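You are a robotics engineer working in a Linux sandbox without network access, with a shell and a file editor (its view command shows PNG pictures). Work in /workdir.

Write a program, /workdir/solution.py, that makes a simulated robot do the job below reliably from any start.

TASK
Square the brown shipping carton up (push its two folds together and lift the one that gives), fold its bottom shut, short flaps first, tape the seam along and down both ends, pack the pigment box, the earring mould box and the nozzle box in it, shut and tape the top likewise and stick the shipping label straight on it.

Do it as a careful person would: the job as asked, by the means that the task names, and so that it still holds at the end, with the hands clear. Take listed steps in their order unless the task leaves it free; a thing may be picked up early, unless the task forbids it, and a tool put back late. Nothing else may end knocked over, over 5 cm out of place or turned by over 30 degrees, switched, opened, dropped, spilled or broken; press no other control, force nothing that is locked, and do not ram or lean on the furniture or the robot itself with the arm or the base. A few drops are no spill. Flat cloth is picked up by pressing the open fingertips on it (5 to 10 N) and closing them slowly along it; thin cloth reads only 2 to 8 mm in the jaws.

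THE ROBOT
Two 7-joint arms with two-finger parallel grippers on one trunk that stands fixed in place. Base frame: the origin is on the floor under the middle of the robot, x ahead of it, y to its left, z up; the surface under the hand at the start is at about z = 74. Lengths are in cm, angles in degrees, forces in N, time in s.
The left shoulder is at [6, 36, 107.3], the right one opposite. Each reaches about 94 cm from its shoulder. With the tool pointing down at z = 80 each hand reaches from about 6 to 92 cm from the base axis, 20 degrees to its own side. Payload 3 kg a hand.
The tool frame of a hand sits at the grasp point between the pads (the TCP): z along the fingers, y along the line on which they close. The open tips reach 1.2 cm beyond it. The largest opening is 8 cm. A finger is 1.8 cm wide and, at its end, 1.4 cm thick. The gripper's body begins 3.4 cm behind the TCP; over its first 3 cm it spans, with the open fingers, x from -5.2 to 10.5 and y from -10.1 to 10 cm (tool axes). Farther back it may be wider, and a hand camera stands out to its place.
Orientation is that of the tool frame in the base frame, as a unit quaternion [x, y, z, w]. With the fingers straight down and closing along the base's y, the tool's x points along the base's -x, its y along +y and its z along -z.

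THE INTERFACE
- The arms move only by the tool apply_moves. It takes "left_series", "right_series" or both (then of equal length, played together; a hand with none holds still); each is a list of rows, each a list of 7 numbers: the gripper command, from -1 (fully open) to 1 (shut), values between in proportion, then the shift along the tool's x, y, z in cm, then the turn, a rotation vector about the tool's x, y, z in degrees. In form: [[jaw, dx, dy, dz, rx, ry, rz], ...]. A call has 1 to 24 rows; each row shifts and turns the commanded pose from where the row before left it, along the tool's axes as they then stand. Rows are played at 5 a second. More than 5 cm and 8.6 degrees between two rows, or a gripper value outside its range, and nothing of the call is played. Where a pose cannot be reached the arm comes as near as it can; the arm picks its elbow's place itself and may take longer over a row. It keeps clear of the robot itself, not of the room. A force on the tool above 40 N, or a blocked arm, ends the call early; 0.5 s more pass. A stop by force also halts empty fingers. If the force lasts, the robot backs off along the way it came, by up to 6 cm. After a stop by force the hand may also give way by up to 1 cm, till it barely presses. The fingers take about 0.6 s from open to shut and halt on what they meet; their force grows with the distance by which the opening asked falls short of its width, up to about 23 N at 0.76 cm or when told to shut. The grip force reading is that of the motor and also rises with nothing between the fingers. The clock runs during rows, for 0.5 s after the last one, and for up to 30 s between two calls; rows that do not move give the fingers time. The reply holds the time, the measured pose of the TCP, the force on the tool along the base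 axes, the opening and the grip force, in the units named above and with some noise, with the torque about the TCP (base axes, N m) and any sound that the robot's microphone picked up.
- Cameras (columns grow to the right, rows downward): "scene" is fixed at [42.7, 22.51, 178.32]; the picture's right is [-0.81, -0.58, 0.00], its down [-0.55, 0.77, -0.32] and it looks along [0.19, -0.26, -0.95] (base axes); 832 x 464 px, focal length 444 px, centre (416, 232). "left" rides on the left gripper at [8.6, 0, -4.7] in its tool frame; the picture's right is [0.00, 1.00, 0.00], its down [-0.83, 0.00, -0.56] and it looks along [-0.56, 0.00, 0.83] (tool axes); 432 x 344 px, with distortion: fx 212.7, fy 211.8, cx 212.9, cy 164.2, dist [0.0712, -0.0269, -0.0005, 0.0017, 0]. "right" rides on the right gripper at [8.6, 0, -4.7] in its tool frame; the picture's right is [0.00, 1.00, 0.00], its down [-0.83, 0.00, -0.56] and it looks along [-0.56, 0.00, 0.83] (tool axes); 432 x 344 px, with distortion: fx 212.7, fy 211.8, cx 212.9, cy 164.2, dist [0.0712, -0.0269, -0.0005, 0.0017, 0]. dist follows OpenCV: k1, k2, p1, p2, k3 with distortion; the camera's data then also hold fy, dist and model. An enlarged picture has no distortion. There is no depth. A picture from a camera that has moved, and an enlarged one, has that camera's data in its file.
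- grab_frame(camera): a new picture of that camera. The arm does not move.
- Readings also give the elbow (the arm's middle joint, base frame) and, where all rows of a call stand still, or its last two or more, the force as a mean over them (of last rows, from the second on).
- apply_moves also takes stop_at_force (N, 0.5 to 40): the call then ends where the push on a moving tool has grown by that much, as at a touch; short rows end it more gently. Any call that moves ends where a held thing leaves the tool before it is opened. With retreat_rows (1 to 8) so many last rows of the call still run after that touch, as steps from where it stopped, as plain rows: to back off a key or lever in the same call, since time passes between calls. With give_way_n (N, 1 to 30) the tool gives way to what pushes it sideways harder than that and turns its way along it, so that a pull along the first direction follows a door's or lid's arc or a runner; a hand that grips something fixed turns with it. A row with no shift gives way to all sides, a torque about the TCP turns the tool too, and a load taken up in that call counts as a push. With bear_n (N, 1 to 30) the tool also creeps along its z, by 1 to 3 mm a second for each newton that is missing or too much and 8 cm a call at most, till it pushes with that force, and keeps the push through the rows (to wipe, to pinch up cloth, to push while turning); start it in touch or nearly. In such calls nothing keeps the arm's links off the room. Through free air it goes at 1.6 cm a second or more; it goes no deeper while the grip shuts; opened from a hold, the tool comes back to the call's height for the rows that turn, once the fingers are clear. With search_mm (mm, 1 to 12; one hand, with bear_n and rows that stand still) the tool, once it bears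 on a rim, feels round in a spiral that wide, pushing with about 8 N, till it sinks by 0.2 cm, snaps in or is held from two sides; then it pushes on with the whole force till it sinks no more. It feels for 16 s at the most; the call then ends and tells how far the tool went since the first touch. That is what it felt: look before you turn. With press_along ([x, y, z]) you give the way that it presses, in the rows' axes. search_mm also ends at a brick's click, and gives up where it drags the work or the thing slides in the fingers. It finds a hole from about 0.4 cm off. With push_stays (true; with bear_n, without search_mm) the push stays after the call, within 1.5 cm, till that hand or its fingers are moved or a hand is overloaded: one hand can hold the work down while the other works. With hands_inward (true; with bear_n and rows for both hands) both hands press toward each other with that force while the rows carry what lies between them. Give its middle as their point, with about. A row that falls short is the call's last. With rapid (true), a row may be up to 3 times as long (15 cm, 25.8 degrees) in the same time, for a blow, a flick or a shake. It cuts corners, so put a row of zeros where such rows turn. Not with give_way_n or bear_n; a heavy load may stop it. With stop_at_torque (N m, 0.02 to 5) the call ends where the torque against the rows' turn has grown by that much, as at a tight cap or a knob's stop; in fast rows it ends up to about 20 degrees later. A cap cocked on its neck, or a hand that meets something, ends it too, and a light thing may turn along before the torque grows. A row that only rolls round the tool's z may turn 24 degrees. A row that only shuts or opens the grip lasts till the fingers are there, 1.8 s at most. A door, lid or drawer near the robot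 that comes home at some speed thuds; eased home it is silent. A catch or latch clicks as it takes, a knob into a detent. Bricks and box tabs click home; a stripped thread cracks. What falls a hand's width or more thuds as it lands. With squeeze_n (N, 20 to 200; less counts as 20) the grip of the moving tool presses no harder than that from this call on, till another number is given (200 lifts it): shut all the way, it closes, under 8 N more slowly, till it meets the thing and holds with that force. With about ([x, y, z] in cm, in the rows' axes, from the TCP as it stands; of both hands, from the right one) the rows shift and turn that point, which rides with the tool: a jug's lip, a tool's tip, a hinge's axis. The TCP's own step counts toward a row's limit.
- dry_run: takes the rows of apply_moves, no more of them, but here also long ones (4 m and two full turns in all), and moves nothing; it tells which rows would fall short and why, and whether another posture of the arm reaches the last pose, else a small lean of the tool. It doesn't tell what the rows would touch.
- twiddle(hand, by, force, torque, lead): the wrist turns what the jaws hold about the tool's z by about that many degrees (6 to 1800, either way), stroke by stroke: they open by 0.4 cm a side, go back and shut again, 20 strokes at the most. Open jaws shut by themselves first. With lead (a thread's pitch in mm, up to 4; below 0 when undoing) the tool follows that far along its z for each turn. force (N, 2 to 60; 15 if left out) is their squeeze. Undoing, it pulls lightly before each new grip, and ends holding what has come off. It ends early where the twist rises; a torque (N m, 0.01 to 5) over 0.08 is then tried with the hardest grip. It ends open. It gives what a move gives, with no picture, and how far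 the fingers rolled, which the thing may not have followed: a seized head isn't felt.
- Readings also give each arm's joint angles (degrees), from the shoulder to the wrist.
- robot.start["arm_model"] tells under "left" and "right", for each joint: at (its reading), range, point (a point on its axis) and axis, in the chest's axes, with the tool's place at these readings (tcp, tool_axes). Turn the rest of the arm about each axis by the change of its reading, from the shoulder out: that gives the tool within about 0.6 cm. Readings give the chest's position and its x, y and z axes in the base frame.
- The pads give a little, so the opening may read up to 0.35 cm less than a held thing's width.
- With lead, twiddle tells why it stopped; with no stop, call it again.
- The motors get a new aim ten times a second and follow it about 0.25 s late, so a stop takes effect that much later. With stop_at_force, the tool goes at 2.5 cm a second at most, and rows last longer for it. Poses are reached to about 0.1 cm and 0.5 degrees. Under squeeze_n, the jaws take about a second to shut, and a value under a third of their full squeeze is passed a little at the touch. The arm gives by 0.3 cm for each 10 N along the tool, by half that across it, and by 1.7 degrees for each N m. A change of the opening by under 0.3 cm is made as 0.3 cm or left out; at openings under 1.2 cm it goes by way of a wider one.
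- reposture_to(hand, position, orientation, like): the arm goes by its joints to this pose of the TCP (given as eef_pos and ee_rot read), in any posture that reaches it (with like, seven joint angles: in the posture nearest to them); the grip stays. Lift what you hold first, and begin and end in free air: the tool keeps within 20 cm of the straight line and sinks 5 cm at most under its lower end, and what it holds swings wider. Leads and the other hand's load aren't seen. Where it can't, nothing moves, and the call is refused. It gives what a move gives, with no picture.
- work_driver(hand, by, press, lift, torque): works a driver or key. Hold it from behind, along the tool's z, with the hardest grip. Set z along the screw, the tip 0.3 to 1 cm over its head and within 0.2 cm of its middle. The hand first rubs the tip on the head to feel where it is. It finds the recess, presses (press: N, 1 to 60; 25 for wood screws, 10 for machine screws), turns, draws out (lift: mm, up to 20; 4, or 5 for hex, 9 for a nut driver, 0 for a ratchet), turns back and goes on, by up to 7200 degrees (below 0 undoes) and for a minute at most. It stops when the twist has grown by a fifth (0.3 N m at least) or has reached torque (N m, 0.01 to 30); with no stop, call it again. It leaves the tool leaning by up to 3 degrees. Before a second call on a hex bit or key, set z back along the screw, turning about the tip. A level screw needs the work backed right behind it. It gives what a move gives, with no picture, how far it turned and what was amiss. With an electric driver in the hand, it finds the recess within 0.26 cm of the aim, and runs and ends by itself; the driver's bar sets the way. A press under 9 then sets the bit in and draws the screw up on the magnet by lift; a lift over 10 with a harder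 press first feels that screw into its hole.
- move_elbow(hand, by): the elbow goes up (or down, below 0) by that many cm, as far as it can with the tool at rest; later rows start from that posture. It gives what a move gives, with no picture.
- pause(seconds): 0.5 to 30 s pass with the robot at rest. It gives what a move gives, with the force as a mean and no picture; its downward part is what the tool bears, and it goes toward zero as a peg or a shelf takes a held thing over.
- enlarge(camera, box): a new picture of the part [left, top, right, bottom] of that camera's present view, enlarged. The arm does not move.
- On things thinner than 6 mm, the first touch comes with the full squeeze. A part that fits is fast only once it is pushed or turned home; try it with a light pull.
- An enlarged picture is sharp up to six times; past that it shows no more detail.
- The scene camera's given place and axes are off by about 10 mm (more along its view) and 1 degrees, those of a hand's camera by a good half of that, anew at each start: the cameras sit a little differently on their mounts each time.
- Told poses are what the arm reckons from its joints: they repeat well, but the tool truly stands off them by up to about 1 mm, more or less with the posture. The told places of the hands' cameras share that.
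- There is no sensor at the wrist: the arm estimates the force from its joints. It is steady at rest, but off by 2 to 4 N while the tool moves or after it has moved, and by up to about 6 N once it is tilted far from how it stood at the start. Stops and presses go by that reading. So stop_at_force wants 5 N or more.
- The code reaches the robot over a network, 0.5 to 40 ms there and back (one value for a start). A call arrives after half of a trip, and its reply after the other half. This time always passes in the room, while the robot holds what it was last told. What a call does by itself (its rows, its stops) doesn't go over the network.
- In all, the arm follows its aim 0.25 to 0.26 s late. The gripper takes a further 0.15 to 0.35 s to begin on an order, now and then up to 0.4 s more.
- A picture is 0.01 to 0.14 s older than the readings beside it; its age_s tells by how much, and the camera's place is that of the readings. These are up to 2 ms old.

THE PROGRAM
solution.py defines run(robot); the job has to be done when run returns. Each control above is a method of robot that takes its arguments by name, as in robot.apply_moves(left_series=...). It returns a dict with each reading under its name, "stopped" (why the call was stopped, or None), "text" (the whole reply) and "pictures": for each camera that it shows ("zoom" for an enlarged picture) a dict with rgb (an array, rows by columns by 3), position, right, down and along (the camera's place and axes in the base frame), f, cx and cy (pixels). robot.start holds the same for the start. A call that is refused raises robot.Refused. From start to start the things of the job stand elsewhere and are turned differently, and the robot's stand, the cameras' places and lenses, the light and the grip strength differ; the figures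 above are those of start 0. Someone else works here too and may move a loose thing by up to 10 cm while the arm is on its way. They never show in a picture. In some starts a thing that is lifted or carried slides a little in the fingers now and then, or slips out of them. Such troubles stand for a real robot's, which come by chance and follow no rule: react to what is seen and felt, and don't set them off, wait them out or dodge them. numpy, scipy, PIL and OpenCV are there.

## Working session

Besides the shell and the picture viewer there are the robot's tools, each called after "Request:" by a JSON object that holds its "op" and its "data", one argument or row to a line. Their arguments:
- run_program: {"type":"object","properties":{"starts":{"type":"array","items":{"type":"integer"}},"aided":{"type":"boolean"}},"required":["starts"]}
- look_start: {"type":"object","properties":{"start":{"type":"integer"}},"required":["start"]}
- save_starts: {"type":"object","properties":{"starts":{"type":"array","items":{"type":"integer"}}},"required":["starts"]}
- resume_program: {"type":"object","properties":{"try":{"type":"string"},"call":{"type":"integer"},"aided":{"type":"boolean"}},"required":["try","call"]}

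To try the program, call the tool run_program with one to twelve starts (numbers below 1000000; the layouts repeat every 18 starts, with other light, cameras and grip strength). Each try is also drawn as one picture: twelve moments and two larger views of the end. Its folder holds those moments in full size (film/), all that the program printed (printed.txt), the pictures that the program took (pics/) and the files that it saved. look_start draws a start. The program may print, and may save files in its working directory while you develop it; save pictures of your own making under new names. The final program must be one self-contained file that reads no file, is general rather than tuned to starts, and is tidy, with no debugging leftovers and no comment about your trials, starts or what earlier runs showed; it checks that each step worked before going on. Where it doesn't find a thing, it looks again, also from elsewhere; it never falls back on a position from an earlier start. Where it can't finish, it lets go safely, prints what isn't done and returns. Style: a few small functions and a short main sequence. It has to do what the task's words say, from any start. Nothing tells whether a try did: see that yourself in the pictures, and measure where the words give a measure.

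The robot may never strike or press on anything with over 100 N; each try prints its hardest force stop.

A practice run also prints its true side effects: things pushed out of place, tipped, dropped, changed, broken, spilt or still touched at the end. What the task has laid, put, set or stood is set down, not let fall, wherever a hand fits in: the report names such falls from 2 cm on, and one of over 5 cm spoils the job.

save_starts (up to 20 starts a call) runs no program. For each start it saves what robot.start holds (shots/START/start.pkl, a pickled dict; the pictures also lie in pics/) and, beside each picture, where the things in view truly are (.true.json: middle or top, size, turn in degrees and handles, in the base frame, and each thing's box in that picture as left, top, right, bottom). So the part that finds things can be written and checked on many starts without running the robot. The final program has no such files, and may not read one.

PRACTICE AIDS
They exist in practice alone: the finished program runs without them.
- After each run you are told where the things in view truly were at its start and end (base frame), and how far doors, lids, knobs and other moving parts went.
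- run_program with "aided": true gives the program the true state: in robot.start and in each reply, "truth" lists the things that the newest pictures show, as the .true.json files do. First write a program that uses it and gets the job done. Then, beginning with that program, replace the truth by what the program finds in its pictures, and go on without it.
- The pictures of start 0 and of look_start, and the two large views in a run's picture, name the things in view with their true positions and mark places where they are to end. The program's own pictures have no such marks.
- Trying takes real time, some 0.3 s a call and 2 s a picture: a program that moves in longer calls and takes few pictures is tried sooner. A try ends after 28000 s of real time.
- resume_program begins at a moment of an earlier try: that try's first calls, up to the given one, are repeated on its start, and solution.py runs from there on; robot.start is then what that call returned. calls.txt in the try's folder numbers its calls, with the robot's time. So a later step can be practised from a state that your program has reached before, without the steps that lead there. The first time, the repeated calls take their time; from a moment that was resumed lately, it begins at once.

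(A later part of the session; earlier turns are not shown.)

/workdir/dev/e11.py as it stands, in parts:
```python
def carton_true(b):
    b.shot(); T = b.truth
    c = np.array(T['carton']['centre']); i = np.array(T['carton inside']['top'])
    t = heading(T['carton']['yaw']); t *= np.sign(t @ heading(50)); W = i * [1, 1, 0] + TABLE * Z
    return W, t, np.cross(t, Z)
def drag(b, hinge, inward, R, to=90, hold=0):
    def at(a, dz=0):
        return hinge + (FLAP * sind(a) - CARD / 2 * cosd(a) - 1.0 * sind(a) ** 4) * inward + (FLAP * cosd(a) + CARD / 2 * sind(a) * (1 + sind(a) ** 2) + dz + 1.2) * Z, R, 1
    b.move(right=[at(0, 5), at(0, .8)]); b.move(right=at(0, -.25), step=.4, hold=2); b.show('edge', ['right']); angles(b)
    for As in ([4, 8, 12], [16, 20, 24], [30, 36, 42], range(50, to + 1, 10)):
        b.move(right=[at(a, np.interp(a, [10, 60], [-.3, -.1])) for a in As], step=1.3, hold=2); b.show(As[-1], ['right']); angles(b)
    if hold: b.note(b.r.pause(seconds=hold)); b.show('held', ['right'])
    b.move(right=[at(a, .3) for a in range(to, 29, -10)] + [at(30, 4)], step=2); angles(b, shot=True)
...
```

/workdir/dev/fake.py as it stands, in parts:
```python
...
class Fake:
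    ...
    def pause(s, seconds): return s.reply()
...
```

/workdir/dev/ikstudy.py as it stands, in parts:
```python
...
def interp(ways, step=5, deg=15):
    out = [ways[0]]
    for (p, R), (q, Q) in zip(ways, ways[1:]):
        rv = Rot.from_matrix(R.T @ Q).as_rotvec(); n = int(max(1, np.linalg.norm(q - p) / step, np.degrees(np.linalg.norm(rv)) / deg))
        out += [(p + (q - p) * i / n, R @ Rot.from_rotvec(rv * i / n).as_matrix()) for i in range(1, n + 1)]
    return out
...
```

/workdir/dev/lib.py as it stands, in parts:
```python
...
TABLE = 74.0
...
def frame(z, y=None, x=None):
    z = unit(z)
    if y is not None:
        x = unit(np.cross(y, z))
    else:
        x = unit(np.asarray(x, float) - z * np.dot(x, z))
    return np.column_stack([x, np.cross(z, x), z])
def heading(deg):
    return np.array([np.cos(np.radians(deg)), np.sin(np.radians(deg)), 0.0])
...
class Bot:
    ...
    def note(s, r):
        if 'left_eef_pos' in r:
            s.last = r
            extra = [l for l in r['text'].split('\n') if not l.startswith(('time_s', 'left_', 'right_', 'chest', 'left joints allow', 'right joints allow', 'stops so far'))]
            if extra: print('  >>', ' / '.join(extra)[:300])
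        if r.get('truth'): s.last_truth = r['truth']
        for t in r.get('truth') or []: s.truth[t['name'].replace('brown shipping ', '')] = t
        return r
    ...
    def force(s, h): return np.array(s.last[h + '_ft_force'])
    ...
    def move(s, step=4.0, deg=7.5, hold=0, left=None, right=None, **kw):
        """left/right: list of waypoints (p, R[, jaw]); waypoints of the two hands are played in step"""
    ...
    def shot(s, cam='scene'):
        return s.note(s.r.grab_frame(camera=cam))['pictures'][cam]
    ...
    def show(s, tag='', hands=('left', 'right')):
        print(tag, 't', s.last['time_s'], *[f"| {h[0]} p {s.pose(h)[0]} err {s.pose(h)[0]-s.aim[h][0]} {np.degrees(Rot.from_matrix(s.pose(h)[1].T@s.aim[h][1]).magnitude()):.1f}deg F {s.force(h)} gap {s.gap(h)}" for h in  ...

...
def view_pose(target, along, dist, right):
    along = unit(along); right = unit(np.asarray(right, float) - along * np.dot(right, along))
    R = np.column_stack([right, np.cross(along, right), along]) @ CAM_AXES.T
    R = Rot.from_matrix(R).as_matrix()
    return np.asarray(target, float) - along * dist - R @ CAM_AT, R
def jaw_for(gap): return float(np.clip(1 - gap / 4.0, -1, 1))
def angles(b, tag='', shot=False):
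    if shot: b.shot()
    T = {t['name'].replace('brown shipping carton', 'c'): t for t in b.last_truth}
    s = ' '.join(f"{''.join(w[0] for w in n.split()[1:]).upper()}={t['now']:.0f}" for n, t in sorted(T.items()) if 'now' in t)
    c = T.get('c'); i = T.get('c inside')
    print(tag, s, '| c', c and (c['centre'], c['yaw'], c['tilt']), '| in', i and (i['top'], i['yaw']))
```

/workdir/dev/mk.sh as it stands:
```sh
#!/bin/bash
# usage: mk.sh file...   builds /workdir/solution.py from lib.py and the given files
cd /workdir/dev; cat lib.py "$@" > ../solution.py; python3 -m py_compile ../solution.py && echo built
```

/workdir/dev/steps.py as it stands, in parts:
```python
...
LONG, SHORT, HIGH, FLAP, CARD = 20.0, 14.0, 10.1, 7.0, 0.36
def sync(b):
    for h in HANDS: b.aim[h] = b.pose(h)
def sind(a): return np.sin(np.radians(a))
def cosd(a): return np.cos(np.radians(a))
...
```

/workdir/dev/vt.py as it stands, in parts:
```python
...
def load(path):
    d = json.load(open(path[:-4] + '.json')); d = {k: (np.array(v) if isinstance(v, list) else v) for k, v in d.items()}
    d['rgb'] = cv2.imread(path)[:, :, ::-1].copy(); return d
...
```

Request:
{"op": "resume_program", "data": {
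  "try": "029_start0",
  "call": 42,
  "aided": true
}}

```text
start 0: the program ran to its end; ended at 121 s after 22 calls; force stops 0; side effects: none; picture: runs/030_start0/film.png
truly, at the start (base frame, cm): brown shipping carton middle [59.3, -1.7, 74.2], turned -77.0 degrees; pigment box middle [82.2, -18.5, 75.7], turned 136.0 degrees; brown shipping carton inside top [55.0, -2.7, 81.3], turned -77.0 degrees; earring mould box middle [79.6, -34.5, 75.5], turned -104.0 degrees; nozzle box middle [77.2, 0.9, 75.4], turned -175.0 degrees; shipping label middle [67.2, 40.7, 81.5], turned -118.0 degrees; brown shipping carton back bottom flap middle [54.0, -17.3, 75.1], turned to 0.0 degrees (shut 90.0, open 0.0); brown shipping carton back wall middle [62.4, -15.4, 75.1], turned to 178.0 degrees (shut 90.0, open 0.0); brown shipping carton back top flap middle [70.8, -13.5, 75.1], turned to 0.0 degrees (shut 90.0, open 0.0); red tape gun middle [63.8, 21.2, 76.9], turned 4.0 degrees; brown shipping carton front bottom flap middle [50.9, -3.6, 74.2], turned to 0.0 degrees (shut 90.0, open 0.0); brown shipping carton left bottom flap middle [50.6, -0.6, 74.8], turned to 0.0 degrees (shut 90.0, open 0.0); brown shipping carton left wall middle [58.7, 1.2, 74.8], turned to 2.0 degrees (shut 90.0, open 0.0); brown shipping carton left top flap middle [66.7, 3.0, 74.8], turned to 0.0 degrees (shut 90.0, open 0.0); brown shipping carton front top flap middle [67.8, 0.2, 74.2], turned to 0.0 degrees (shut 90.0, open 0.0); label feeder middle [70.3, 39.0, 77.7], turned -118.0 degrees
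truly, at the end (base frame, cm): brown shipping carton middle [54.4, -7.8, 86.1], turned -130.0 degrees; pigment box middle [82.2, -18.5, 75.7], turned 136.0 degrees; brown shipping carton inside top [59.9, -12.4, 90.6], turned -130.0 degrees; earring mould box middle [79.6, -34.5, 75.5], turned -104.0 degrees; nozzle box middle [77.2, 0.9, 75.4], turned -175.0 degrees; shipping label middle [67.2, 40.7, 81.5], turned -118.0 degrees; brown shipping carton front bottom flap middle [54.4, -7.9, 94.8], turned to 1.4 degrees (shut 90.0, open 0.0); brown shipping carton back bottom flap middle [65.1, -17.4, 94.8], turned to -0.0 degrees (shut 90.0, open 0.0); brown shipping carton left bottom flap middle [64.0, -7.4, 91.9], turned to 72.0 degrees (shut 90.0, open 0.0); brown shipping carton right bottom flap middle [55.1, -18.2, 92.9], turned to 55.2 degrees (shut 90.0, open 0.0); brown shipping carton back wall middle [65.1, -17.4, 86.1], turned to 92.2 degrees (shut 90.0, open 0.0); brown shipping carton left wall middle [66.3, -4.8, 86.1], turned to 87.8 degrees (shut 90.0, open 0.0); brown shipping carton right wall middle [53.2, -20.4, 86.1], turned to 87.8 degrees (shut 90.0, open 0.0); brown shipping carton left top flap middle [66.3, -4.8, 77.9], turned to 0.0 degrees (shut 90.0, open 0.0); brown shipping carton front top flap middle [54.4, -7.8, 77.5], turned to 0.7 degrees (shut 90.0, open 0.0); brown shipping carton back top flap middle [65.0, -17.4, 77.5], turned to 0.6 degrees (shut 90.0, open 0.0)
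truly, parts that move: brown shipping carton back bottom flap turns from 90 (shut) to 0 (open) degrees: 0 at the start, 0 to 0.2 on the way, -0 at the end; brown shipping carton back wall turns from 90 (shut) to 0 (open) degrees: 178 at the start, 89.2 to 178 on the way, 92.2 at the end; brown shipping carton back top flap turns from 90 (shut) to 0 (open) degrees: 0 at the start, -0.1 to 1.5 on the way, 0.6 at the end; brown shipping carton front bottom flap turns from 90 (shut) to 0 (open) degrees: 0 at the start, 0 to 1.8 on the way, 1.4 at the end; brown shipping carton left bottom flap turns from 90 (shut) to 0 (open) degrees: 0 at the start, 0 to 120.8 on the way, 72 at the end; brown shipping carton left wall turns from 90 (shut) to 0 (open) degrees: 2 at the start, 2 to 90.8 on the way, 87.8 at the end; brown shipping carton left top flap turns from 90 (shut) to 0 (open) degrees: 0 at the start, 0 to 0 on the way, 0 at the end; brown shipping carton front top flap turns from 90 (shut) to 0 (open) degrees: 0 at the start, -0.5 to 1.5 on the way, 0.7 at the end
16.17  98.83] err [ 0.1  -0.01  0.29] 0.3deg F [-3.2  0.   5.9] gap 0.0
 BBF=0 BTF=1 BW=93 FBF=0 FTF=1 LBF=57 LW=87 RBF=18 RTF=0 RW=87 | c ([56.8, -5.1, 86.1], -130.0, 90) | in ([62.3, -9.8, 90.6], -130.0)
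42 t 92.3 | r p [ 58.31 -14.76  97.95] err [0.16 0.11 0.45] 0.3deg F [ 1.7 -0.2  8.8] gap 0.0
 BBF=0 BTF=-0 BW=93 FBF=0 FTF=2 LBF=57 LW=87 RBF=34 RTF=0 RW=87 | c ([56.7, -5.1, 86.2], -130.0, 90) | in ([62.2, -9.7, 90.6], -130.0)
90 t 94.2 | r p [ 59.21 -13.58  92.68] err [-0.    0.02  0.12] 0.2deg F [0.4 2.3 3.3] gap 0.0
 BBF=0 BTF=0 BW=93 FBF=0 FTF=1 LBF=56 LW=87 RBF=86 RTF=-0 RW=87 | c ([55.7, -6.4, 86.1], -131.0, 90) | in ([61.1, -11.1, 90.6], -131.0)
held t 98.7 | r p [ 59.22 -13.58  92.65] err [0.01 0.02 0.09] 0.2deg F [0.8 1.8 3.5] gap 0.0
 BBF=0 BTF=0 BW=93 FBF=0 FTF=1 LBF=56 LW=87 RBF=48 RTF=-0 RW=87 | c ([55.9, -6.2, 86.1], -131.0, 90) | in ([61.3, -10.9, 90.6], -131.0)
4 t 104.9 | r p [ 61.34 -10.86  96.36] err [0.04 0.04 0.06] 0.4deg F [0.3 1.2 2.3] gap 7.94
 BBF=0 BTF=0 BW=93 FBF=0 FTF=1 LBF=56 LTF=0 LW=87 RBF=55 RW=87 | c ([55.7, -6.4, 86.4], -131.0, 90) | in ([61.1, -11.2, 90.8], -131.0)
2 t 106.2 | r p [ 61.32 -10.82  94.44] err [0.02 0.08 0.14] 0.4deg F [1.9 2.  3.1] gap 7.94
 BBF=0 BTF=0 BW=93 FBF=0 FTF=1 LBF=64 LTF=0 LW=87 RBF=71 RW=87 | c ([54.9, -7.2, 86.1], -131.0, 90) | in ([60.3, -11.9, 90.6], -131.0)
0 t 107.5 | r p [ 61.34 -10.86  92.52] err [0.04 0.04 0.22] 0.2deg F [2.8 1.4 5.1] gap 7.9
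 BBF=-0 BTF=0 BW=93 FBF=0 FTF=1 LBF=86 LTF=0 LW=87 RBF=87 RW=87 | c ([54.7, -7.4, 86.1], -131.0, 90) | in ([60.2, -12.1, 90.6], -131.0)
-1 t 108.7 | r p [ 61.37 -10.84  91.63] err [0.07 0.06 0.33] 0.2deg F [1.6 1.3 9.3] gap 7.96
 BBF=-0 BTF=1 BW=93 FBF=0 FTF=1 LBF=102 LTF=0 LW=87 RBF=95 RW=87 | c ([54.7, -7.4, 86.1], -131.0, 90) | in ([60.2, -12.1, 90.6], -131.0)
-2 t 109.8 | r p [ 61.45 -10.8   91.05] err [0.15 0.1  0.75] 0.7deg F [ 1.1  0.9 15.9] gap 7.99
 BBF=-0 BTF=1 BW=93 FBF=1 FTF=1 LBF=113 LTF=0 LW=87 RBF=100 RW=87 | c ([54.7, -7.4, 86.1], -131.0, 90) | in ([60.2, -12.1, 90.6], -131.0)
-3 t 110.9 | r p [ 61.58 -10.69  90.66] err [0.28 0.21 1.36] 2.3deg F [-0.3 -1.1 27. ] gap 7.94
 BBF=-0 BTF=1 BW=93 FBF=2 FTF=1 LBF=120 LTF=0 LW=87 RBF=98 RW=87 | c ([54.7, -7.4, 86.1], -131.0, 90) | in ([60.2, -12.1, 90.6], -131.0)
held t 119.4 | r p [ 61.57 -10.69  90.63] err [0.27 0.21 1.33] 2.3deg F [-0.2 -0.9 26.7] gap 7.96
 BBF=-0 BTF=1 BW=92 FBF=1 FTF=1 LBF=72 LTF=0 LW=88 RBF=55 | c ([54.4, -7.8, 86.1], -130.0, 90) | in ([59.9, -12.4, 90.6], -130.0)
```

```bash
cd /workdir; cat runs/030_start0/printed.txt | cut -c1-200 | head -16
```

```text
  >> taken
edge t 87.7 | r p [ 55.31 -18.35  99.15] err [ 0.07 -0.01  0.1 ] 0.2deg F [0.9 0.4 2.3] gap 0.0
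 BBF=0 BTF=1 BW=92 FBF=0 FTF=-0 LBF=57 LW=88 RBF=0 RTF=0 RW=88 | c ([56.4, -5.7, 86.1], -130.0, 90) | in ([61.9, -10.4, 90.6], -130.0)
12 t 89.2 | r p [ 56.27 -17.23  99.05] err [ 0.09 -0.01  0.16] 0.1deg F [-2.4 -2.7  3. ] gap 0.0
 BBF=0 BTF=1 BW=93 FBF=0 FTF=0 LBF=57 LW=87 RBF=10 RTF=0 RW=87 | c ([56.5, -5.5, 86.1], -130.0, 90) | in ([62.0, -10.1, 90.6], -130.0)
24 t 90.8 | r p [ 57.16 -16.17  98.83] err [ 0.1  -0.01  0.29] 0.3deg F [-3.2  0.   5.9] gap 0.0
 BBF=0 BTF=1 BW=93 FBF=0 FTF=1 LBF=57 LW=87 RBF=18 RTF=0 RW=87 | c ([56.8, -5.1, 86.1], -130.0, 90) | in ([62.3, -9.8, 90.6], -130.0)
42 t 92.3 | r p [ 58.31 -14.76  97.95] err [0.16 0.11 0.45] 0.3deg F [ 1.7 -0.2  8.8] gap 0.0
 BBF=0 BTF=-0 BW=93 FBF=0 FTF=2 LBF=57 LW=87 RBF=34 RTF=0 RW=87 | c ([56.7, -5.1, 86.2], -130.0, 90) | in ([62.2, -9.7, 90.6], -130.0)
90 t 94.2 | r p [ 59.21 -13.58  92.68] err [-0.    0.02  0.12] 0.2deg F [0.4 2.3 3.3] gap 0.0
 BBF=0 BTF=0 BW=93 FBF=0 FTF=1 LBF=56 LW=87 RBF=86 RTF=-0 RW=87 | c ([55.7, -6.4, 86.1], -131.0, 90) | in ([61.1, -11.1, 90.6], -131.0)
held t 98.7 | r p [ 59.22 -13.58  92.65] err [0.01 0.02 0.09] 0.2deg F [0.8 1.8 3.5] gap 0.0
 BBF=0 BTF=0 BW=93 FBF=0 FTF=1 LBF=56 LW=87 RBF=48 RTF=-0 RW=87 | c ([55.9, -6.2, 86.1], -131.0, 90) | in ([61.3, -10.9, 90.6], -131.0)
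4 t 104.9 | r p [ 61.34 -10.86  96.36] err [0.04 0.04 0.06] 0.4deg F [0.3 1.2 2.3] gap 7.94
 BBF=0 BTF=0 BW=93 FBF=0 FTF=1 LBF=56 LTF=0 LW=87 RBF=55 RW=87 | c ([55.7, -6.4, 86.4], -131.0, 90) | in ([61.1, -11.2, 90.8], -131.0)
2 t 106.2 | r p [ 61.32 -10.82  94.44] err [0.02 0.08 0.14] 0.4deg F [1.9 2.  3.1] gap 7.94
```

```bash
cd /workdir
cat > dev/e12.py <<'EOF'
def run(robot):
    b = Bot(robot); T = b.truth
    W, t, s = carton_true(b); rim = W + 17.1 * Z; R = frame(-Z, x=-s)
    drag(b, rim - 7.18 * s, s, R, hold=8)
    W, t, s = carton_true(b); rim = W + 17.1 * Z; R = frame(-Z, x=-s)
    drag(b, rim + 7.18 * s, -s, R, hold=8)
    b.shot('right')
EOF
cd dev; sed -n '1,/^def run/p' e11.py | head -n -1 > f1.py; ./mk.sh steps.py f1.py e12.py; tail -2 ../runs/030_start0/calls.txt
```

```text
built
63 121.3 s apply_moves
64 121.4 s grab_frame
```

Request:
{"op": "resume_program", "data": {
  "try": "030_start0",
  "call": 64,
  "aided": true
}}

```text
start 0: the program ran to its end; ended at 160 s after 21 calls; force stops 2, the hardest at 59 N; side effects: none; picture: runs/031_start0/film.png
truly, at the start (base frame, cm): brown shipping carton middle [59.3, -1.7, 74.2], turned -77.0 degrees; pigment box middle [82.2, -18.5, 75.7], turned 136.0 degrees; brown shipping carton inside top [55.0, -2.7, 81.3], turned -77.0 degrees; earring mould box middle [79.6, -34.5, 75.5], turned -104.0 degrees; nozzle box middle [77.2, 0.9, 75.4], turned -175.0 degrees; shipping label middle [67.2, 40.7, 81.5], turned -118.0 degrees; brown shipping carton back bottom flap middle [54.0, -17.3, 75.1], turned to 0.0 degrees (shut 90.0, open 0.0); brown shipping carton back wall middle [62.4, -15.4, 75.1], turned to 178.0 degrees (shut 90.0, open 0.0); brown shipping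 carton back top flap middle [70.8, -13.5, 75.1], turned to 0.0 degrees (shut 90.0, open 0.0); red tape gun middle [63.8, 21.2, 76.9], turned 4.0 degrees; brown shipping carton front bottom flap middle [50.9, -3.6, 74.2], turned to 0.0 degrees (shut 90.0, open 0.0); brown shipping carton left bottom flap middle [50.6, -0.6, 74.8], turned to 0.0 degrees (shut 90.0, open 0.0); brown shipping carton left wall middle [58.7, 1.2, 74.8], turned to 2.0 degrees (shut 90.0, open 0.0); brown shipping carton left top flap middle [66.7, 3.0, 74.8], turned to 0.0 degrees (shut 90.0, open 0.0); brown shipping carton front top flap middle [67.8, 0.2, 74.2], turned to 0.0 degrees (shut 90.0, open 0.0); label feeder middle [70.3, 39.0, 77.7], turned -118.0 degrees
truly, at the end (base frame, cm): brown shipping carton middle [59.8, -12.0, 86.1], turned -128.0 degrees; pigment box middle [82.2, -18.5, 75.7], turned 136.0 degrees; brown shipping carton inside top [65.5, -16.4, 90.6], turned -128.0 degrees; nozzle box middle [77.2, 0.9, 75.4], turned -175.0 degrees; shipping label middle [67.2, 40.7, 81.5], turned -118.0 degrees; brown shipping carton back bottom flap middle [70.9, -21.0, 94.7], turned to 1.3 degrees (shut 90.0, open 0.0); brown shipping carton right bottom flap middle [61.0, -22.3, 92.8], turned to 55.1 degrees (shut 90.0, open 0.0); brown shipping carton front bottom flap middle [59.9, -12.0, 94.7], turned to 1.4 degrees (shut 90.0, open 0.0); brown shipping carton left bottom flap middle [69.4, -11.1, 91.9], turned to 71.8 degrees (shut 90.0, open 0.0); brown shipping carton back wall middle [70.9, -21.1, 86.1], turned to 91.9 degrees (shut 90.0, open 0.0); brown shipping carton left wall middle [71.6, -8.5, 86.1], turned to 88.1 degrees (shut 90.0, open 0.0); brown shipping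 carton right wall middle [59.2, -24.6, 86.1], turned to 88.1 degrees (shut 90.0, open 0.0); brown shipping carton back top flap middle [70.6, -20.8, 77.5], turned to 7.5 degrees (shut 90.0, open 0.0); brown shipping carton left top flap middle [71.5, -8.5, 77.9], turned to 1.4 degrees (shut 90.0, open 0.0); brown shipping carton right top flap middle [59.1, -24.7, 77.9], turned to -1.5 degrees (shut 90.0, open 0.0); brown shipping carton front top flap middle [59.5, -11.7, 77.5], turned to -7.3 degrees (shut 90.0, open 0.0)
truly, parts that move: brown shipping carton back bottom flap turns from 90 (shut) to 0 (open) degrees: 0 at the start, 0 to 1.3 on the way, 1.3 at the end; brown shipping carton back wall turns from 90 (shut) to 0 (open) degrees: 178 at the start, 91.1 to 178 on the way, 91.9 at the end; brown shipping carton back top flap turns from 90 (shut) to 0 (open) degrees: 0 at the start, -0.1 to 7.5 on the way, 7.5 at the end; brown shipping carton front bottom flap turns from 90 (shut) to 0 (open) degrees: 0 at the start, -1.6 to 6.4 on the way, 1.4 at the end; brown shipping carton left bottom flap turns from 90 (shut) to 0 (open) degrees: 0 at the start, 0 to 120.8 on the way, 71.8 at the end; brown shipping carton left wall turns from 90 (shut) to 0 (open) degrees: 2 at the start, 2 to 88.9 on the way, 88.1 at the end; brown shipping carton left top flap turns from 90 (shut) to 0 (open) degrees: 0 at the start, 0 to 1.4 on the way, 1.4 at the end; brown shipping carton front top flap turns from 90 (shut) to 0 (open) degrees: 0 at the start, -20.5 to 1.5 on the way, -7.3 at the end
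], -130.0, 90) | in ([61.5, -13.6, 90.5], -130.0)
42 t 129.3 | r p [ 57.62 -10.13  99.08] err [-0.11  0.45  1.58] 0.7deg F [-9.7  6.4 29.7] gap 0.0
 BBF=-0 BW=91 FBF=6 FTF=-20 LBF=72 LTF=0 LW=89 RBF=55 RTF=-0 RW=89 | c ([57.3, -9.8, 85.8], -130.0, 90) | in ([62.8, -14.5, 90.2], -130.0)
  >> stopped in row 2 (right hand): the force on the tool passed its limit at 51 N (the readings are from after the stop); the commanded pose is now the measured one
90 t 130.3 | r p [ 58.19 -10.12  99.66] err [0. 0. 0.] 0.0deg F [ 4.1  4.  10.2] gap 0.92
 BBF=-0 BW=91 FBF=-0 FTF=-8 LBF=72 LTF=1 LW=89 RBF=55 RTF=-1 RW=89 | c ([58.2, -10.5, 86.3], -130.0, 90) | in ([63.7, -15.1, 90.7], -130.0)
held t 138.8 | r p [ 58.08 -10.21  99.48] err [-0.11 -0.09 -0.18] 0.2deg F [1.1 0.4 9.6] gap 0.04
  >> stopped in row 3 (right hand): the force on the tool passed its limit at 59 N (the readings are from after the stop); the commanded pose is now the measured one
 BBF=-0 BW=92 FBF=-2 FTF=-10 LBF=72 LTF=1 LW=88 RBF=55 RTF=-2 RW=88 | c ([58.9, -10.9, 86.1], -129.0, 90) | in ([64.4, -15.4, 90.6], -129.0)
edge t 143.1 | r p [ 70.05 -20.08  98.42] err [-0.07 -0.05 -0.63] 0.3deg F [0.7 0.3 0.1] gap 0.0
 BBF=1 BTF=8 BW=92 FBF=1 LBF=72 LTF=1 LW=88 RBF=55 RTF=-2 RW=88 | c ([59.8, -12.0, 86.1], -128.0, 90) | in ([65.5, -16.4, 90.6], -128.0)
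12 t 144.6 | r p [ 68.95 -19.16  98.33] err [-0.04 -0.05 -0.56] 0.3deg F [ 2.4 -0.4 -0.8] gap 0.0
 BBF=1 BTF=8 BW=92 FBF=1 LBF=72 LTF=1 LW=88 RBF=55 RTF=-2 RW=88 | c ([59.8, -12.0, 86.1], -128.0, 90) | in ([65.5, -16.4, 90.6], -128.0)
24 t 146.2 | r p [ 67.89 -18.25  97.94] err [-0.03 -0.   -0.6 ] 0.3deg F [-0.3  0.5 -1.9] gap 0.0
 BBF=1 BTF=8 BW=92 FBF=1 LBF=72 LTF=1 LW=88 RBF=55 RTF=-2 RW=88 | c ([59.8, -12.0, 86.1], -128.0, 90) | in ([65.5, -16.4, 90.6], -128.0)
42 t 147.7 | r p [ 66.51 -17.19  96.93] err [-0.09 -0.01 -0.57] 0.3deg F [ 0.3 -0.4  0.2] gap 0.0
 BBF=1 BTF=8 BW=92 FBF=1 FTF=-7 LBF=72 LTF=1 LW=88 RBF=55 RW=88 | c ([59.8, -12.0, 86.1], -128.0, 90) | in ([65.5, -16.4, 90.6], -128.0)
90 t 149.6 | r p [ 65.27 -16.15  92.  ] err [-0.05 -0.01 -0.56] 0.3deg F [1.6 1.8 0.8] gap 0.0
 BBF=1 BTF=8 BW=92 FBF=1 FTF=-7 LBF=72 LTF=1 LW=88 RBF=55 RW=88 | c ([59.8, -12.0, 86.1], -128.0, 90) | in ([65.5, -16.4, 90.6], -128.0)
held t 158.1 | r p [ 65.27 -16.15  92.01] err [-0.05 -0.01 -0.55] 0.3deg F [1.7 1.9 0.8] gap 0.0
 BBF=1 BTF=8 BW=92 FBF=1 FTF=-7 LBF=72 LTF=1 LW=88 RBF=55 RTF=-2 RW=88 | c ([59.8, -12.0, 86.1], -128.0, 90) | in ([65.5, -16.4, 90.6], -128.0)
```

```bash
cd /workdir; cat runs/031_start0/printed.txt | cut -c1-200 | head -16
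```

```text
  >> taken
edge t 124.8 | r p [54.29 -7.71 99.53] err [ 0.03 -0.04  0.48] 0.2deg F [-1.9 -0.6 11.9] gap 0.0
 BBF=-0 BW=92 FBF=2 FTF=1 LBF=72 LTF=0 LW=88 RBF=55 RTF=-0 RW=88 | c ([54.4, -7.8, 86.1], -130.0, 90) | in ([59.9, -12.4, 90.6], -130.0)
12 t 126.3 | r p [55.38 -8.49 99.5 ] err [0.   0.12 0.61] 0.3deg F [-4.8  0.8 11.3] gap 0.0
 BBF=-0 BW=91 FBF=6 FTF=-5 LBF=72 LTF=0 LW=89 RBF=55 RTF=-0 RW=89 | c ([55.0, -8.2, 86.1], -130.0, 90) | in ([60.6, -12.8, 90.6], -130.0)
24 t 127.8 | r p [56.4  -9.26 99.36] err [-0.03  0.23  0.82] 0.4deg F [-6.4  3.9 17.1] gap 0.0
 BBF=-0 BW=91 FBF=6 FTF=-12 LBF=72 LTF=0 LW=89 RBF=55 RTF=-0 RW=89 | c ([56.0, -9.0, 86.0], -130.0, 90) | in ([61.5, -13.6, 90.5], -130.0)
42 t 129.3 | r p [ 57.62 -10.13  99.08] err [-0.11  0.45  1.58] 0.7deg F [-9.7  6.4 29.7] gap 0.0
 BBF=-0 BW=91 FBF=6 FTF=-20 LBF=72 LTF=0 LW=89 RBF=55 RTF=-0 RW=89 | c ([57.3, -9.8, 85.8], -130.0, 90) | in ([62.8, -14.5, 90.2], -130.0)
  >> stopped in row 2 (right hand): the force on the tool passed its limit at 51 N (the readings are from after the stop); the commanded pose is now the measured one
90 t 130.3 | r p [ 58.19 -10.12  99.66] err [0. 0. 0.] 0.0deg F [ 4.1  4.  10.2] gap 0.92
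 BBF=-0 BW=91 FBF=-0 FTF=-8 LBF=72 LTF=1 LW=89 RBF=55 RTF=-1 RW=89 | c ([58.2, -10.5, 86.3], -130.0, 90) | in ([63.7, -15.1, 90.7], -130.0)
held t 138.8 | r p [ 58.08 -10.21  99.48] err [-0.11 -0.09 -0.18] 0.2deg F [1.1 0.4 9.6] gap 0.04
  >> stopped in row 3 (right hand): the force on the tool passed its limit at 59 N (the readings are from after the stop); the commanded pose is now the measured one
 BBF=-0 BW=92 FBF=-2 FTF=-10 LBF=72 LTF=1 LW=88 RBF=55 RTF=-2 RW=88 | c ([58.9, -10.9, 86.1], -129.0, 90) | in ([64.4, -15.4, 90.6], -129.0)
edge t 143.1 | r p [ 70.05 -20.08  98.42] err [-0.07 -0.05 -0.63] 0.3deg F [0.7 0.3 0.1] gap 0.0
```

```bash
cd /workdir
cat > dev/e12.py <<'EOF'
def run(robot):
    b = Bot(robot); T = b.truth
    for off in (1.5, 3.5):
        W, t, s = carton_true(b); rim = W + 17.1 * Z; R = frame(-Z, x=-s); sync(b)
        b.move(right=(rim + 12 * Z - off * s, R, -1))
        for h in (2, 0, -1, -2, -3, -3.8):
            b.move(right=(rim + (h + 1.2) * Z - off * s, R, -1), step=1, hold=2); b.show(h, ['right']); angles(b)
            if b.force('right')[2] > 20: break
        if off < 2:
            p, Q = view_pose(rim + 8 * Z - 5 * s, t, 35, s); b.move(left=(p + 10 * Z, Q)); b.move(left=(p, Q))
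        b.shot('left'); b.note(robot.pause(seconds=8)); b.show('held', ['right'])
        b.move(right=(rim + 12 * Z - off * s, R, -1), step=2); angles(b, shot=True)
EOF
cd dev; sed -i 's/p, Q = view_pose(rim + 8 \* Z - 5 \* s, t, 35, s); b.move(left=(p + 10 \* Z, Q)); b.move(left=(p, Q))/p, Q = view_pose(rim + 8 * Z - 3 * s, -t - .6 * Z, 32, -s); b.goto("left", p, Q)/' e12.py; ./mk.sh steps.py f1.py e12.py
```

```text
built
```

Request:
{"op": "resume_program", "data": {
  "try": "030_start0",
  "call": 64,
  "aided": true
}}

```text
start 0: the program crashed; ended at 131 s after 9 calls; force stops 0; side effects: po carton left bottom is still touched; po carton right bottom is still touched; po carton front bottom is still touched; picture: runs/032_start0/film.png
truly, at the start (base frame, cm): brown shipping carton middle [59.3, -1.7, 74.2], turned -77.0 degrees; pigment box middle [82.2, -18.5, 75.7], turned 136.0 degrees; brown shipping carton inside top [55.0, -2.7, 81.3], turned -77.0 degrees; earring mould box middle [79.6, -34.5, 75.5], turned -104.0 degrees; nozzle box middle [77.2, 0.9, 75.4], turned -175.0 degrees; shipping label middle [67.2, 40.7, 81.5], turned -118.0 degrees; brown shipping carton back bottom flap middle [54.0, -17.3, 75.1], turned to 0.0 degrees (shut 90.0, open 0.0); brown shipping carton back wall middle [62.4, -15.4, 75.1], turned to 178.0 degrees (shut 90.0, open 0.0); brown shipping carton back top flap middle [70.8, -13.5, 75.1], turned to 0.0 degrees (shut 90.0, open 0.0); red tape gun middle [63.8, 21.2, 76.9], turned 4.0 degrees; brown shipping carton front bottom flap middle [50.9, -3.6, 74.2], turned to 0.0 degrees (shut 90.0, open 0.0); brown shipping carton left bottom flap middle [50.6, -0.6, 74.8], turned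 to 0.0 degrees (shut 90.0, open 0.0); brown shipping carton left wall middle [58.7, 1.2, 74.8], turned to 2.0 degrees (shut 90.0, open 0.0); brown shipping carton left top flap middle [66.7, 3.0, 74.8], turned to 0.0 degrees (shut 90.0, open 0.0); brown shipping carton front top flap middle [67.8, 0.2, 74.2], turned to 0.0 degrees (shut 90.0, open 0.0); label feeder middle [70.3, 39.0, 77.7], turned -118.0 degrees
truly, at the end (base frame, cm): brown shipping carton middle [53.5, -8.7, 86.1], turned -130.0 degrees; pigment box middle [82.2, -18.5, 75.7], turned 136.0 degrees; earring mould box middle [79.6, -34.5, 75.5], turned -104.0 degrees; nozzle box middle [77.2, 0.9, 75.4], turned -175.0 degrees; shipping label middle [67.2, 40.7, 81.5], turned -118.0 degrees; brown shipping carton left bottom flap middle [63.5, -7.8, 88.8], turned to 125.3 degrees (shut 90.0, open 0.0); brown shipping carton front bottom flap middle [53.7, -8.8, 94.8], turned to 2.4 degrees (shut 90.0, open 0.0); brown shipping carton left wall middle [65.4, -5.7, 86.1], turned to 87.7 degrees (shut 90.0, open 0.0); brown shipping carton back wall middle [64.3, -18.3, 86.1], turned to 92.3 degrees (shut 90.0, open 0.0); brown shipping carton back bottom flap middle [64.3, -18.3, 94.8], turned to -0.0 degrees (shut 90.0, open 0.0); brown shipping carton front top flap middle [53.6, -8.7, 77.5], turned to 0.4 degrees (shut 90.0, open 0.0); brown shipping carton left top flap middle [65.4, -5.7, 77.9], turned to 0.0 degrees (shut 90.0, open 0.0); red tape gun middle [64.1, 21.7, 76.9], turned 12.0 degrees
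truly, parts that move: brown shipping carton back bottom flap turns from 90 (shut) to 0 (open) degrees: 0 at the start, 0 to 0 on the way, -0 at the end; brown shipping carton back wall turns from 90 (shut) to 0 (open) degrees: 178 at the start, 92.2 to 178 on the way, 92.3 at the end; brown shipping carton back top flap turns from 90 (shut) to 0 (open) degrees: 0 at the start, 0 to 0.9 on the way, 0.9 at the end; brown shipping carton front bottom flap turns from 90 (shut) to 0 (open) degrees: 0 at the start, 0 to 2.4 on the way, 2.4 at the end; brown shipping carton left bottom flap turns from 90 (shut) to 0 (open) degrees: 0 at the start, 0 to 125.3 on the way, 125.3 at the end; brown shipping carton left wall turns from 90 (shut) to 0 (open) degrees: 2 at the start, 2 to 87.8 on the way, 87.7 at the end; brown shipping carton left top flap turns from 90 (shut) to 0 (open) degrees: 0 at the start, 0 to 0 on the way, 0 at the end; brown shipping carton front top flap turns from 90 (shut) to 0 (open) degrees: 0 at the start, 0 to 0.7 on the way, 0.4 at the end
  >> taken
2 t 124.9 | r p [ 58.74 -11.43  94.26] err [-0.01  0.01 -0.04] 0.3deg F [0.  1.6 1.4] gap 7.94
 BBF=-0 BTF=1 BW=92 FBF=1 FTF=1 LBF=72 LTF=0 LW=88 RBF=73 RW=88 | c ([53.7, -8.5, 86.2], -130.0, 90) | in ([59.2, -13.1, 90.6], -130.0)
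0 t 126.2 | r p [ 58.71 -11.44  92.31] err [-0.04 -0.    0.01] 0.3deg F [-1.1  0.4  3.6] gap 7.94
 BBF=-0 BTF=1 BW=92 FBF=1 FTF=1 LBF=90 LTF=0 LW=88 RBF=89 RW=88 | c ([53.5, -8.7, 86.1], -130.0, 90) | in ([59.0, -13.3, 90.6], -130.0)
-1 t 127.3 | r p [ 58.73 -11.42  91.45] err [-0.02  0.02  0.15] 0.1deg F [-0.5  0.1  7.4] gap 7.99
 BBF=-0 BTF=1 BW=92 FBF=1 FTF=1 LBF=103 LTF=0 LW=88 RBF=97 RW=88 | c ([53.5, -8.7, 86.1], -130.0, 90) | in ([59.0, -13.3, 90.6], -130.0)
-2 t 128.4 | r p [ 58.77 -11.37  90.56] err [0.02 0.07 0.26] 0.4deg F [-1.2  1.2  8.9] gap 7.99
 BBF=-0 BTF=1 BW=92 FBF=1 FTF=1 LBF=117 LTF=0 LW=88 RBF=105 RW=88 | c ([53.5, -8.7, 86.1], -130.0, 90) | in ([59.0, -13.3, 90.6], -130.0)
-3 t 129.6 | r p [ 58.88 -11.32  90.26] err [0.13 0.12 0.96] 1.1deg F [-1.6  0.1 19.2] gap 7.99
 BBF=-0 BTF=1 BW=92 FBF=2 FTF=0 LBF=121 LTF=0 LW=88 RBF=108 RW=88 | c ([53.5, -8.7, 86.1], -130.0, 90) | in ([59.1, -13.3, 90.6], -130.0)
-3.8 t 130.7 | r p [ 58.97 -11.32  89.96] err [0.22 0.12 1.46] 2.0deg F [-1.8  0.  29.9] gap 7.99
 BBF=-0 BTF=1 BW=92 FBF=2 FTF=0 LBF=125 LTF=0 LW=88 RBF=110 RW=88 | c ([53.5, -8.7, 86.1], -130.0, 90) | in ([59.1, -13.3, 90.6], -130.0)
Traceback (most recent call last):
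  File "solution.py", line 224, in run
    p, Q = view_pose(rim + 8 * Z - 3 * s, -t - .6 * Z, 32, -s); b.goto("left", p, Q)
                                                                ~~~~~~^^^^^^^^^^^^^^
  File "solution.py", line 53, in goto
    r = s.note(s.r.reposture_to(hand=h, position=[float(a) for a in p], orientation=[float(a) for a in Rot.from_matrix(R).as_quat()], **kw))
               ~~~~~~~~~~~~~~~~^^^^^^^^^^^^^^^^^^^^^^^^^^^^^^^^^^^^^^^^^^^^^^^^^^^^^^^^^^^^^^^^^^^^^^^^^^^^^^^^^^^^^^^^^^^^^^^^^^^^^^^^^^^^
Refused: it found no way there; nothing moved
```

```bash
cd /workdir; cat runs/032_start0/printed.txt | cut -c1-200 | head -14; ls runs/032_start0/pics | tail
```

```text
  >> taken
2 t 124.9 | r p [ 58.74 -11.43  94.26] err [-0.01  0.01 -0.04] 0.3deg F [0.  1.6 1.4] gap 7.94
 BBF=-0 BTF=1 BW=92 FBF=1 FTF=1 LBF=72 LTF=0 LW=88 RBF=73 RW=88 | c ([53.7, -8.5, 86.2], -130.0, 90) | in ([59.2, -13.1, 90.6], -130.0)
0 t 126.2 | r p [ 58.71 -11.44  92.31] err [-0.04 -0.    0.01] 0.3deg F [-1.1  0.4  3.6] gap 7.94
 BBF=-0 BTF=1 BW=92 FBF=1 FTF=1 LBF=90 LTF=0 LW=88 RBF=89 RW=88 | c ([53.5, -8.7, 86.1], -130.0, 90) | in ([59.0, -13.3, 90.6], -130.0)
-1 t 127.3 | r p [ 58.73 -11.42  91.45] err [-0.02  0.02  0.15] 0.1deg F [-0.5  0.1  7.4] gap 7.99
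 BBF=-0 BTF=1 BW=92 FBF=1 FTF=1 LBF=103 LTF=0 LW=88 RBF=97 RW=88 | c ([53.5, -8.7, 86.1], -130.0, 90) | in ([59.0, -13.3, 90.6], -130.0)
-2 t 128.4 | r p [ 58.77 -11.37  90.56] err [0.02 0.07 0.26] 0.4deg F [-1.2  1.2  8.9] gap 7.99
 BBF=-0 BTF=1 BW=92 FBF=1 FTF=1 LBF=117 LTF=0 LW=88 RBF=105 RW=88 | c ([53.5, -8.7, 86.1], -130.0, 90) | in ([59.0, -13.3, 90.6], -130.0)
-3 t 129.6 | r p [ 58.88 -11.32  90.26] err [0.13 0.12 0.96] 1.1deg F [-1.6  0.1 19.2] gap 7.99
 BBF=-0 BTF=1 BW=92 FBF=2 FTF=0 LBF=121 LTF=0 LW=88 RBF=108 RW=88 | c ([53.5, -8.7, 86.1], -130.0, 90) | in ([59.1, -13.3, 90.6], -130.0)
-3.8 t 130.7 | r p [ 58.97 -11.32  89.96] err [0.22 0.12 1.46] 2.0deg F [-1.8  0.  29.9] gap 7.99
 BBF=-0 BTF=1 BW=92 FBF=2 FTF=0 LBF=125 LTF=0 LW=88 RBF=110 RW=88 | c ([53.5, -8.7, 86.1], -130.0, 90) | in ([59.1, -13.3, 90.6], -130.0)
Traceback (most recent call last):
088_scene.json
088_scene.png
089_scene.json
089_scene.png
```

```bash
cd /workdir
cat > dev/f1.py <<'EOF'
def carton_true(b):
    b.shot(); T = b.truth
    c = np.array(T['carton']['centre']); i = np.array(T['carton inside']['top'])
    t = heading(T['carton']['yaw']); t *= np.sign(t @ heading(50)); W = i * [1, 1, 0] + TABLE * Z
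    return W, t, np.cross(t, Z)
def edge(hinge, inward, a):
    return hinge + (FLAP * sind(a) - CARD / 2 * cosd(a)) * inward + (FLAP * cosd(a) + CARD / 2 * sind(a) * (1 + sind(a) ** 2)) * Z
def drag(b, hinge, inward, R, gap, back, to=90):
    j = jaw_for(gap)
    def at(a, dz=0): return edge(hinge, inward, a) - back * inward + (dz + 1.2) * Z, R, j
    sync(b)
    b.move(right=[at(0, 4), at(0, .8)]); b.move(right=at(0, -.15), step=.4, hold=2); b.show('edge', ['right']); angles(b)
    for As in ([4, 8, 12], [16, 20, 24], [30, 36, 42], range(50, to + 1, 10)):
        b.move(right=[at(a, np.interp(a, [10, 60], [-.25, -.1])) for a in As], step=1.3, hold=2); b.show(As[-1], ['right']); angles(b)
    return at
def fold_short(b, hinge, inward, R, tight=2.2):
    at = drag(b, hinge, inward, R, 8, 4.9)
    b.move(right=[(hinge + 1.9 * inward + .3 * Z, R, -1)], step=.6)
    for off, gap, depth in ((1.2, 6.5, .9), (.2, 4.5, 1.0), (-.2, 4, 1.7), (-.2, 3, 1.7), (-.2, tight, 1.7)):
        b.move(right=(hinge + (off + gap / 2 - 2) * (off > 0) * 0 * inward + (gap / 2 - .36) * inward * 1 + (1.2 - depth) * Z, R, jaw_for(gap)), step=.5, hold=3); b.show(gap, ['right']); angles(b)
    b.note(b.r.pause(seconds=8)); angles(b)
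    b.move(right=(None, None, jaw_for(4)), hold=2); b.move(right=(b.aim['right'][0] + 12 * Z, R), step=2); angles(b, shot=True)
def fold_long(b, hinge, inward, R):
    at = drag(b, hinge, inward, R, 0, 0)
    b.note(b.r.pause(seconds=8))
    b.move(right=[at(a, .3) for a in range(90, 29, -10)] + [at(30, 4)], step=2); angles(b, shot=True)
EOF
cat > dev/e12.py <<'EOF'
def run(robot):
    b = Bot(robot); T = b.truth
    for sg in (1, -1):
        W, t, s = carton_true(b); rim = W + 17.1 * Z; R = frame(-Z, x=-s)
        fold_short(b, rim + sg * 10 * t - 1.2 * s, -sg * t, R)
EOF
cd dev; ./mk.sh steps.py f1.py e12.py
```

```text
built
```

Request:
{"op": "resume_program", "data": {
  "try": "029_start0",
  "call": 35,
  "aided": true
}}

```text
start 0: the program ran to its end; ended at 133 s after 34 calls; force stops 0; side effects: none; picture: runs/033_start0/film.png
truly, at the start (base frame, cm): brown shipping carton middle [59.3, -1.7, 74.2], turned -77.0 degrees; pigment box middle [82.2, -18.5, 75.7], turned 136.0 degrees; brown shipping carton inside top [55.0, -2.7, 81.3], turned -77.0 degrees; earring mould box middle [79.6, -34.5, 75.5], turned -104.0 degrees; nozzle box middle [77.2, 0.9, 75.4], turned -175.0 degrees; shipping label middle [67.2, 40.7, 81.5], turned -118.0 degrees; brown shipping carton back bottom flap middle [54.0, -17.3, 75.1], turned to 0.0 degrees (shut 90.0, open 0.0); brown shipping carton back wall middle [62.4, -15.4, 75.1], turned to 178.0 degrees (shut 90.0, open 0.0); brown shipping carton back top flap middle [70.8, -13.5, 75.1], turned to 0.0 degrees (shut 90.0, open 0.0); red tape gun middle [63.8, 21.2, 76.9], turned 4.0 degrees; brown shipping carton front bottom flap middle [50.9, -3.6, 74.2], turned to 0.0 degrees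 (shut 90.0, open 0.0); brown shipping carton left bottom flap middle [50.6, -0.6, 74.8], turned to 0.0 degrees (shut 90.0, open 0.0); brown shipping carton left wall middle [58.7, 1.2, 74.8], turned to 2.0 degrees (shut 90.0, open 0.0); brown shipping carton left top flap middle [66.7, 3.0, 74.8], turned to 0.0 degrees (shut 90.0, open 0.0); brown shipping carton front top flap middle [67.8, 0.2, 74.2], turned to 0.0 degrees (shut 90.0, open 0.0); label feeder middle [70.3, 39.0, 77.7], turned -118.0 degrees
truly, at the end (base frame, cm): brown shipping carton middle [55.8, -5.5, 86.1], turned -126.0 degrees; pigment box middle [82.2, -18.5, 75.7], turned 136.0 degrees; brown shipping carton inside top [61.6, -9.8, 90.6], turned -126.0 degrees; earring mould box middle [79.6, -34.5, 75.5], turned -104.0 degrees; nozzle box middle [77.2, 0.9, 75.4], turned -175.0 degrees; shipping label middle [67.2, 40.7, 81.5], turned -118.0 degrees; brown shipping carton right bottom flap middle [57.6, -15.5, 91.8], turned to 73.5 degrees (shut 90.0, open 0.0); brown shipping carton front bottom flap middle [55.9, -5.6, 94.8], turned to 1.5 degrees (shut 90.0, open 0.0); brown shipping carton back bottom flap middle [67.1, -14.4, 94.8], turned to 0.2 degrees (shut 90.0, open 0.0); brown shipping carton right wall middle [55.5, -18.2, 86.1], turned to 88.0 degrees (shut 90.0, open 0.0); brown shipping carton left bottom flap middle [65.4, -4.4, 91.8], turned to 74.1 degrees (shut 90.0, open 0.0); brown shipping carton back wall middle [67.1, -14.4, 86.1], turned to 92.0 degrees (shut 90.0, open 0.0); brown shipping carton left wall middle [67.5, -1.8, 86.1], turned to 88.0 degrees (shut 90.0, open 0.0); brown shipping carton front top flap middle [55.9, -5.6, 77.5], turned to 1.4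 degrees (shut 90.0, open 0.0); brown shipping carton back top flap middle [67.1, -14.4, 77.5], turned to 0.5 degrees (shut 90.0, open 0.0); brown shipping carton left top flap middle [67.5, -1.8, 77.9], turned to 0.0 degrees (shut 90.0, open 0.0)
truly, parts that move: brown shipping carton back bottom flap turns from 90 (shut) to 0 (open) degrees: 0 at the start, 0 to 0.2 on the way, 0.2 at the end; brown shipping carton back wall turns from 90 (shut) to 0 (open) degrees: 178 at the start, 89.2 to 178 on the way, 92 at the end; brown shipping carton back top flap turns from 90 (shut) to 0 (open) degrees: 0 at the start, -0.2 to 1.2 on the way, 0.5 at the end; brown shipping carton front bottom flap turns from 90 (shut) to 0 (open) degrees: 0 at the start, 0 to 1.5 on the way, 1.5 at the end; brown shipping carton left bottom flap turns from 90 (shut) to 0 (open) degrees: 0 at the start, 0 to 124.5 on the way, 74.1 at the end; brown shipping carton left wall turns from 90 (shut) to 0 (open) degrees: 2 at the start, 2 to 90.8 on the way, 88 at the end; brown shipping carton left top flap turns from 90 (shut) to 0 (open) degrees: 0 at the start, 0 to 0 on the way, 0 at the end; brown shipping carton front top flap turns from 90 (shut) to 0 (open) degrees: 0 at the start, -0.6 to 1.6 on the way, 1.4 at the end
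ap 7.99
 BBF=0 BTF=1 BW=92 FBF=0 FTF=0 LBF=74 LW=88 RBF=-0 RTF=0 RW=88 | c ([56.6, -6.0, 86.1], -128.0, 90) | in ([62.2, -10.5, 90.6], -128.0)
12 t 106.9 | r p [ 52.91 -20.59  99.09] err [ 0.04 -0.1   0.15] 0.7deg F [-2.3 -0.6  1.1] gap 7.99
 BBF=0 BTF=1 BW=92 FBF=0 FTF=0 LBF=74 LW=88 RBF=5 RTF=0 RW=88 | c ([57.0, -5.4, 86.1], -128.0, 90) | in ([62.6, -9.9, 90.6], -128.0)
24 t 108.4 | r p [ 53.78 -19.45  98.85] err [ 0.05 -0.06  0.28] 0.8deg F [-1.8 -0.3  6. ] gap 7.96
 BBF=0 BTF=1 BW=93 FBF=0 FTF=0 LBF=74 LW=87 RBF=12 RTF=0 RW=87 | c ([57.5, -4.9, 86.1], -129.0, 90) | in ([63.1, -9.4, 90.6], -129.0)
42 t 109.9 | r p [ 55.05 -17.88  98.01] err [0.17 0.04 0.49] 1.1deg F [0.3 0.4 8.6] gap 7.99
 BBF=0 BTF=-0 BW=93 FBF=0 FTF=2 LBF=74 LW=87 RBF=30 RTF=0 RW=87 | c ([57.3, -4.8, 86.1], -129.0, 90) | in ([63.0, -9.3, 90.6], -129.0)
90 t 111.8 | r p [ 56.42 -16.06  92.65] err [ 0.03 -0.07  0.09] 0.7deg F [-0.9  1.3  3.9] gap 7.97
 BBF=0 BTF=0 BW=93 FBF=0 FTF=1 LBF=74 LW=87 RBF=86 RTF=-0 RW=87 | c ([56.4, -5.8, 86.1], -129.0, 90) | in ([62.0, -10.2, 90.6], -129.0)
6.5 t 114.3 | r p [ 56.85 -15.46  91.49] err [-0.03 -0.1   0.09] 0.7deg F [-0.3 -1.1  0. ] gap 6.57
 BBF=0 BTF=0 BW=93 FBF=0 FTF=1 LBF=74 LW=87 RBF=97 RTF=-0 RW=87 | c ([56.4, -5.6, 86.1], -129.0, 90) | in ([62.0, -10.1, 90.6], -129.0)
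4.5 t 116.0 | r p [ 56.36 -16.09  91.5 ] err [0.1  0.06 0.2 ] 0.3deg F [0.3 3.4 2.4] gap 4.52
 BBF=0 BTF=0 BW=92 FBF=0 FTF=1 LBF=74 LW=88 RBF=100 RTF=-0 RW=88 | c ([56.3, -5.5, 86.2], -128.0, 90) | in ([61.9, -9.9, 90.7], -128.0)
4 t 117.5 | r p [ 56.19 -16.36  90.88] err [ 0.08 -0.01  0.28] 0.4deg F [1.5 2.6 7.1] gap 4.03
 BBF=0 BTF=0 BW=92 FBF=0 FTF=1 LBF=74 LW=88 RBF=110 RTF=-0 RW=88 | c ([56.1, -5.5, 86.2], -127.0, 90) | in ([61.9, -9.8, 90.7], -127.0)
3 t 118.9 | r p [ 55.91 -16.72  90.91] err [0.11 0.02 0.31] 0.4deg F [2.5 3.4 5.2] gap 3.15
 BBF=0 BTF=0 BW=92 FBF=1 FTF=1 LBF=74 LW=88 RBF=115 RTF=-0 RW=88 | c ([55.9, -5.5, 86.3], -126.0, 90) | in ([61.7, -9.8, 90.7], -126.0)
2.2 t 120.2 | r p [ 55.63 -17.06  90.88] err [ 0.08 -0.    0.28] 0.6deg F [1.9 3.9 6.7] gap 2.36
 BBF=0 BTF=0 BW=90 FBF=2 FTF=2 LBF=74 LW=90 RBF=123 RTF=-0 RW=90 | c ([55.7, -5.6, 86.4], -125.0, 90) | in ([61.4, -9.8, 90.9], -125.0)
 BBF=0 BTF=0 BW=90 FBF=2 FTF=2 LBF=74 LW=90 RBF=123 RTF=-0 RW=90 | c ([55.7, -5.6, 86.4], -125.0, 90) | in ([61.4, -9.8, 90.9], -125.0)
 BBF=0 BTF=0 BW=92 FBF=2 FTF=1 LBF=74 LW=88 RBF=74 RTF=-0 RW=88 | c ([55.8, -5.5, 86.1], -126.0, 90) | in ([61.6, -9.8, 90.6], -126.0)
```

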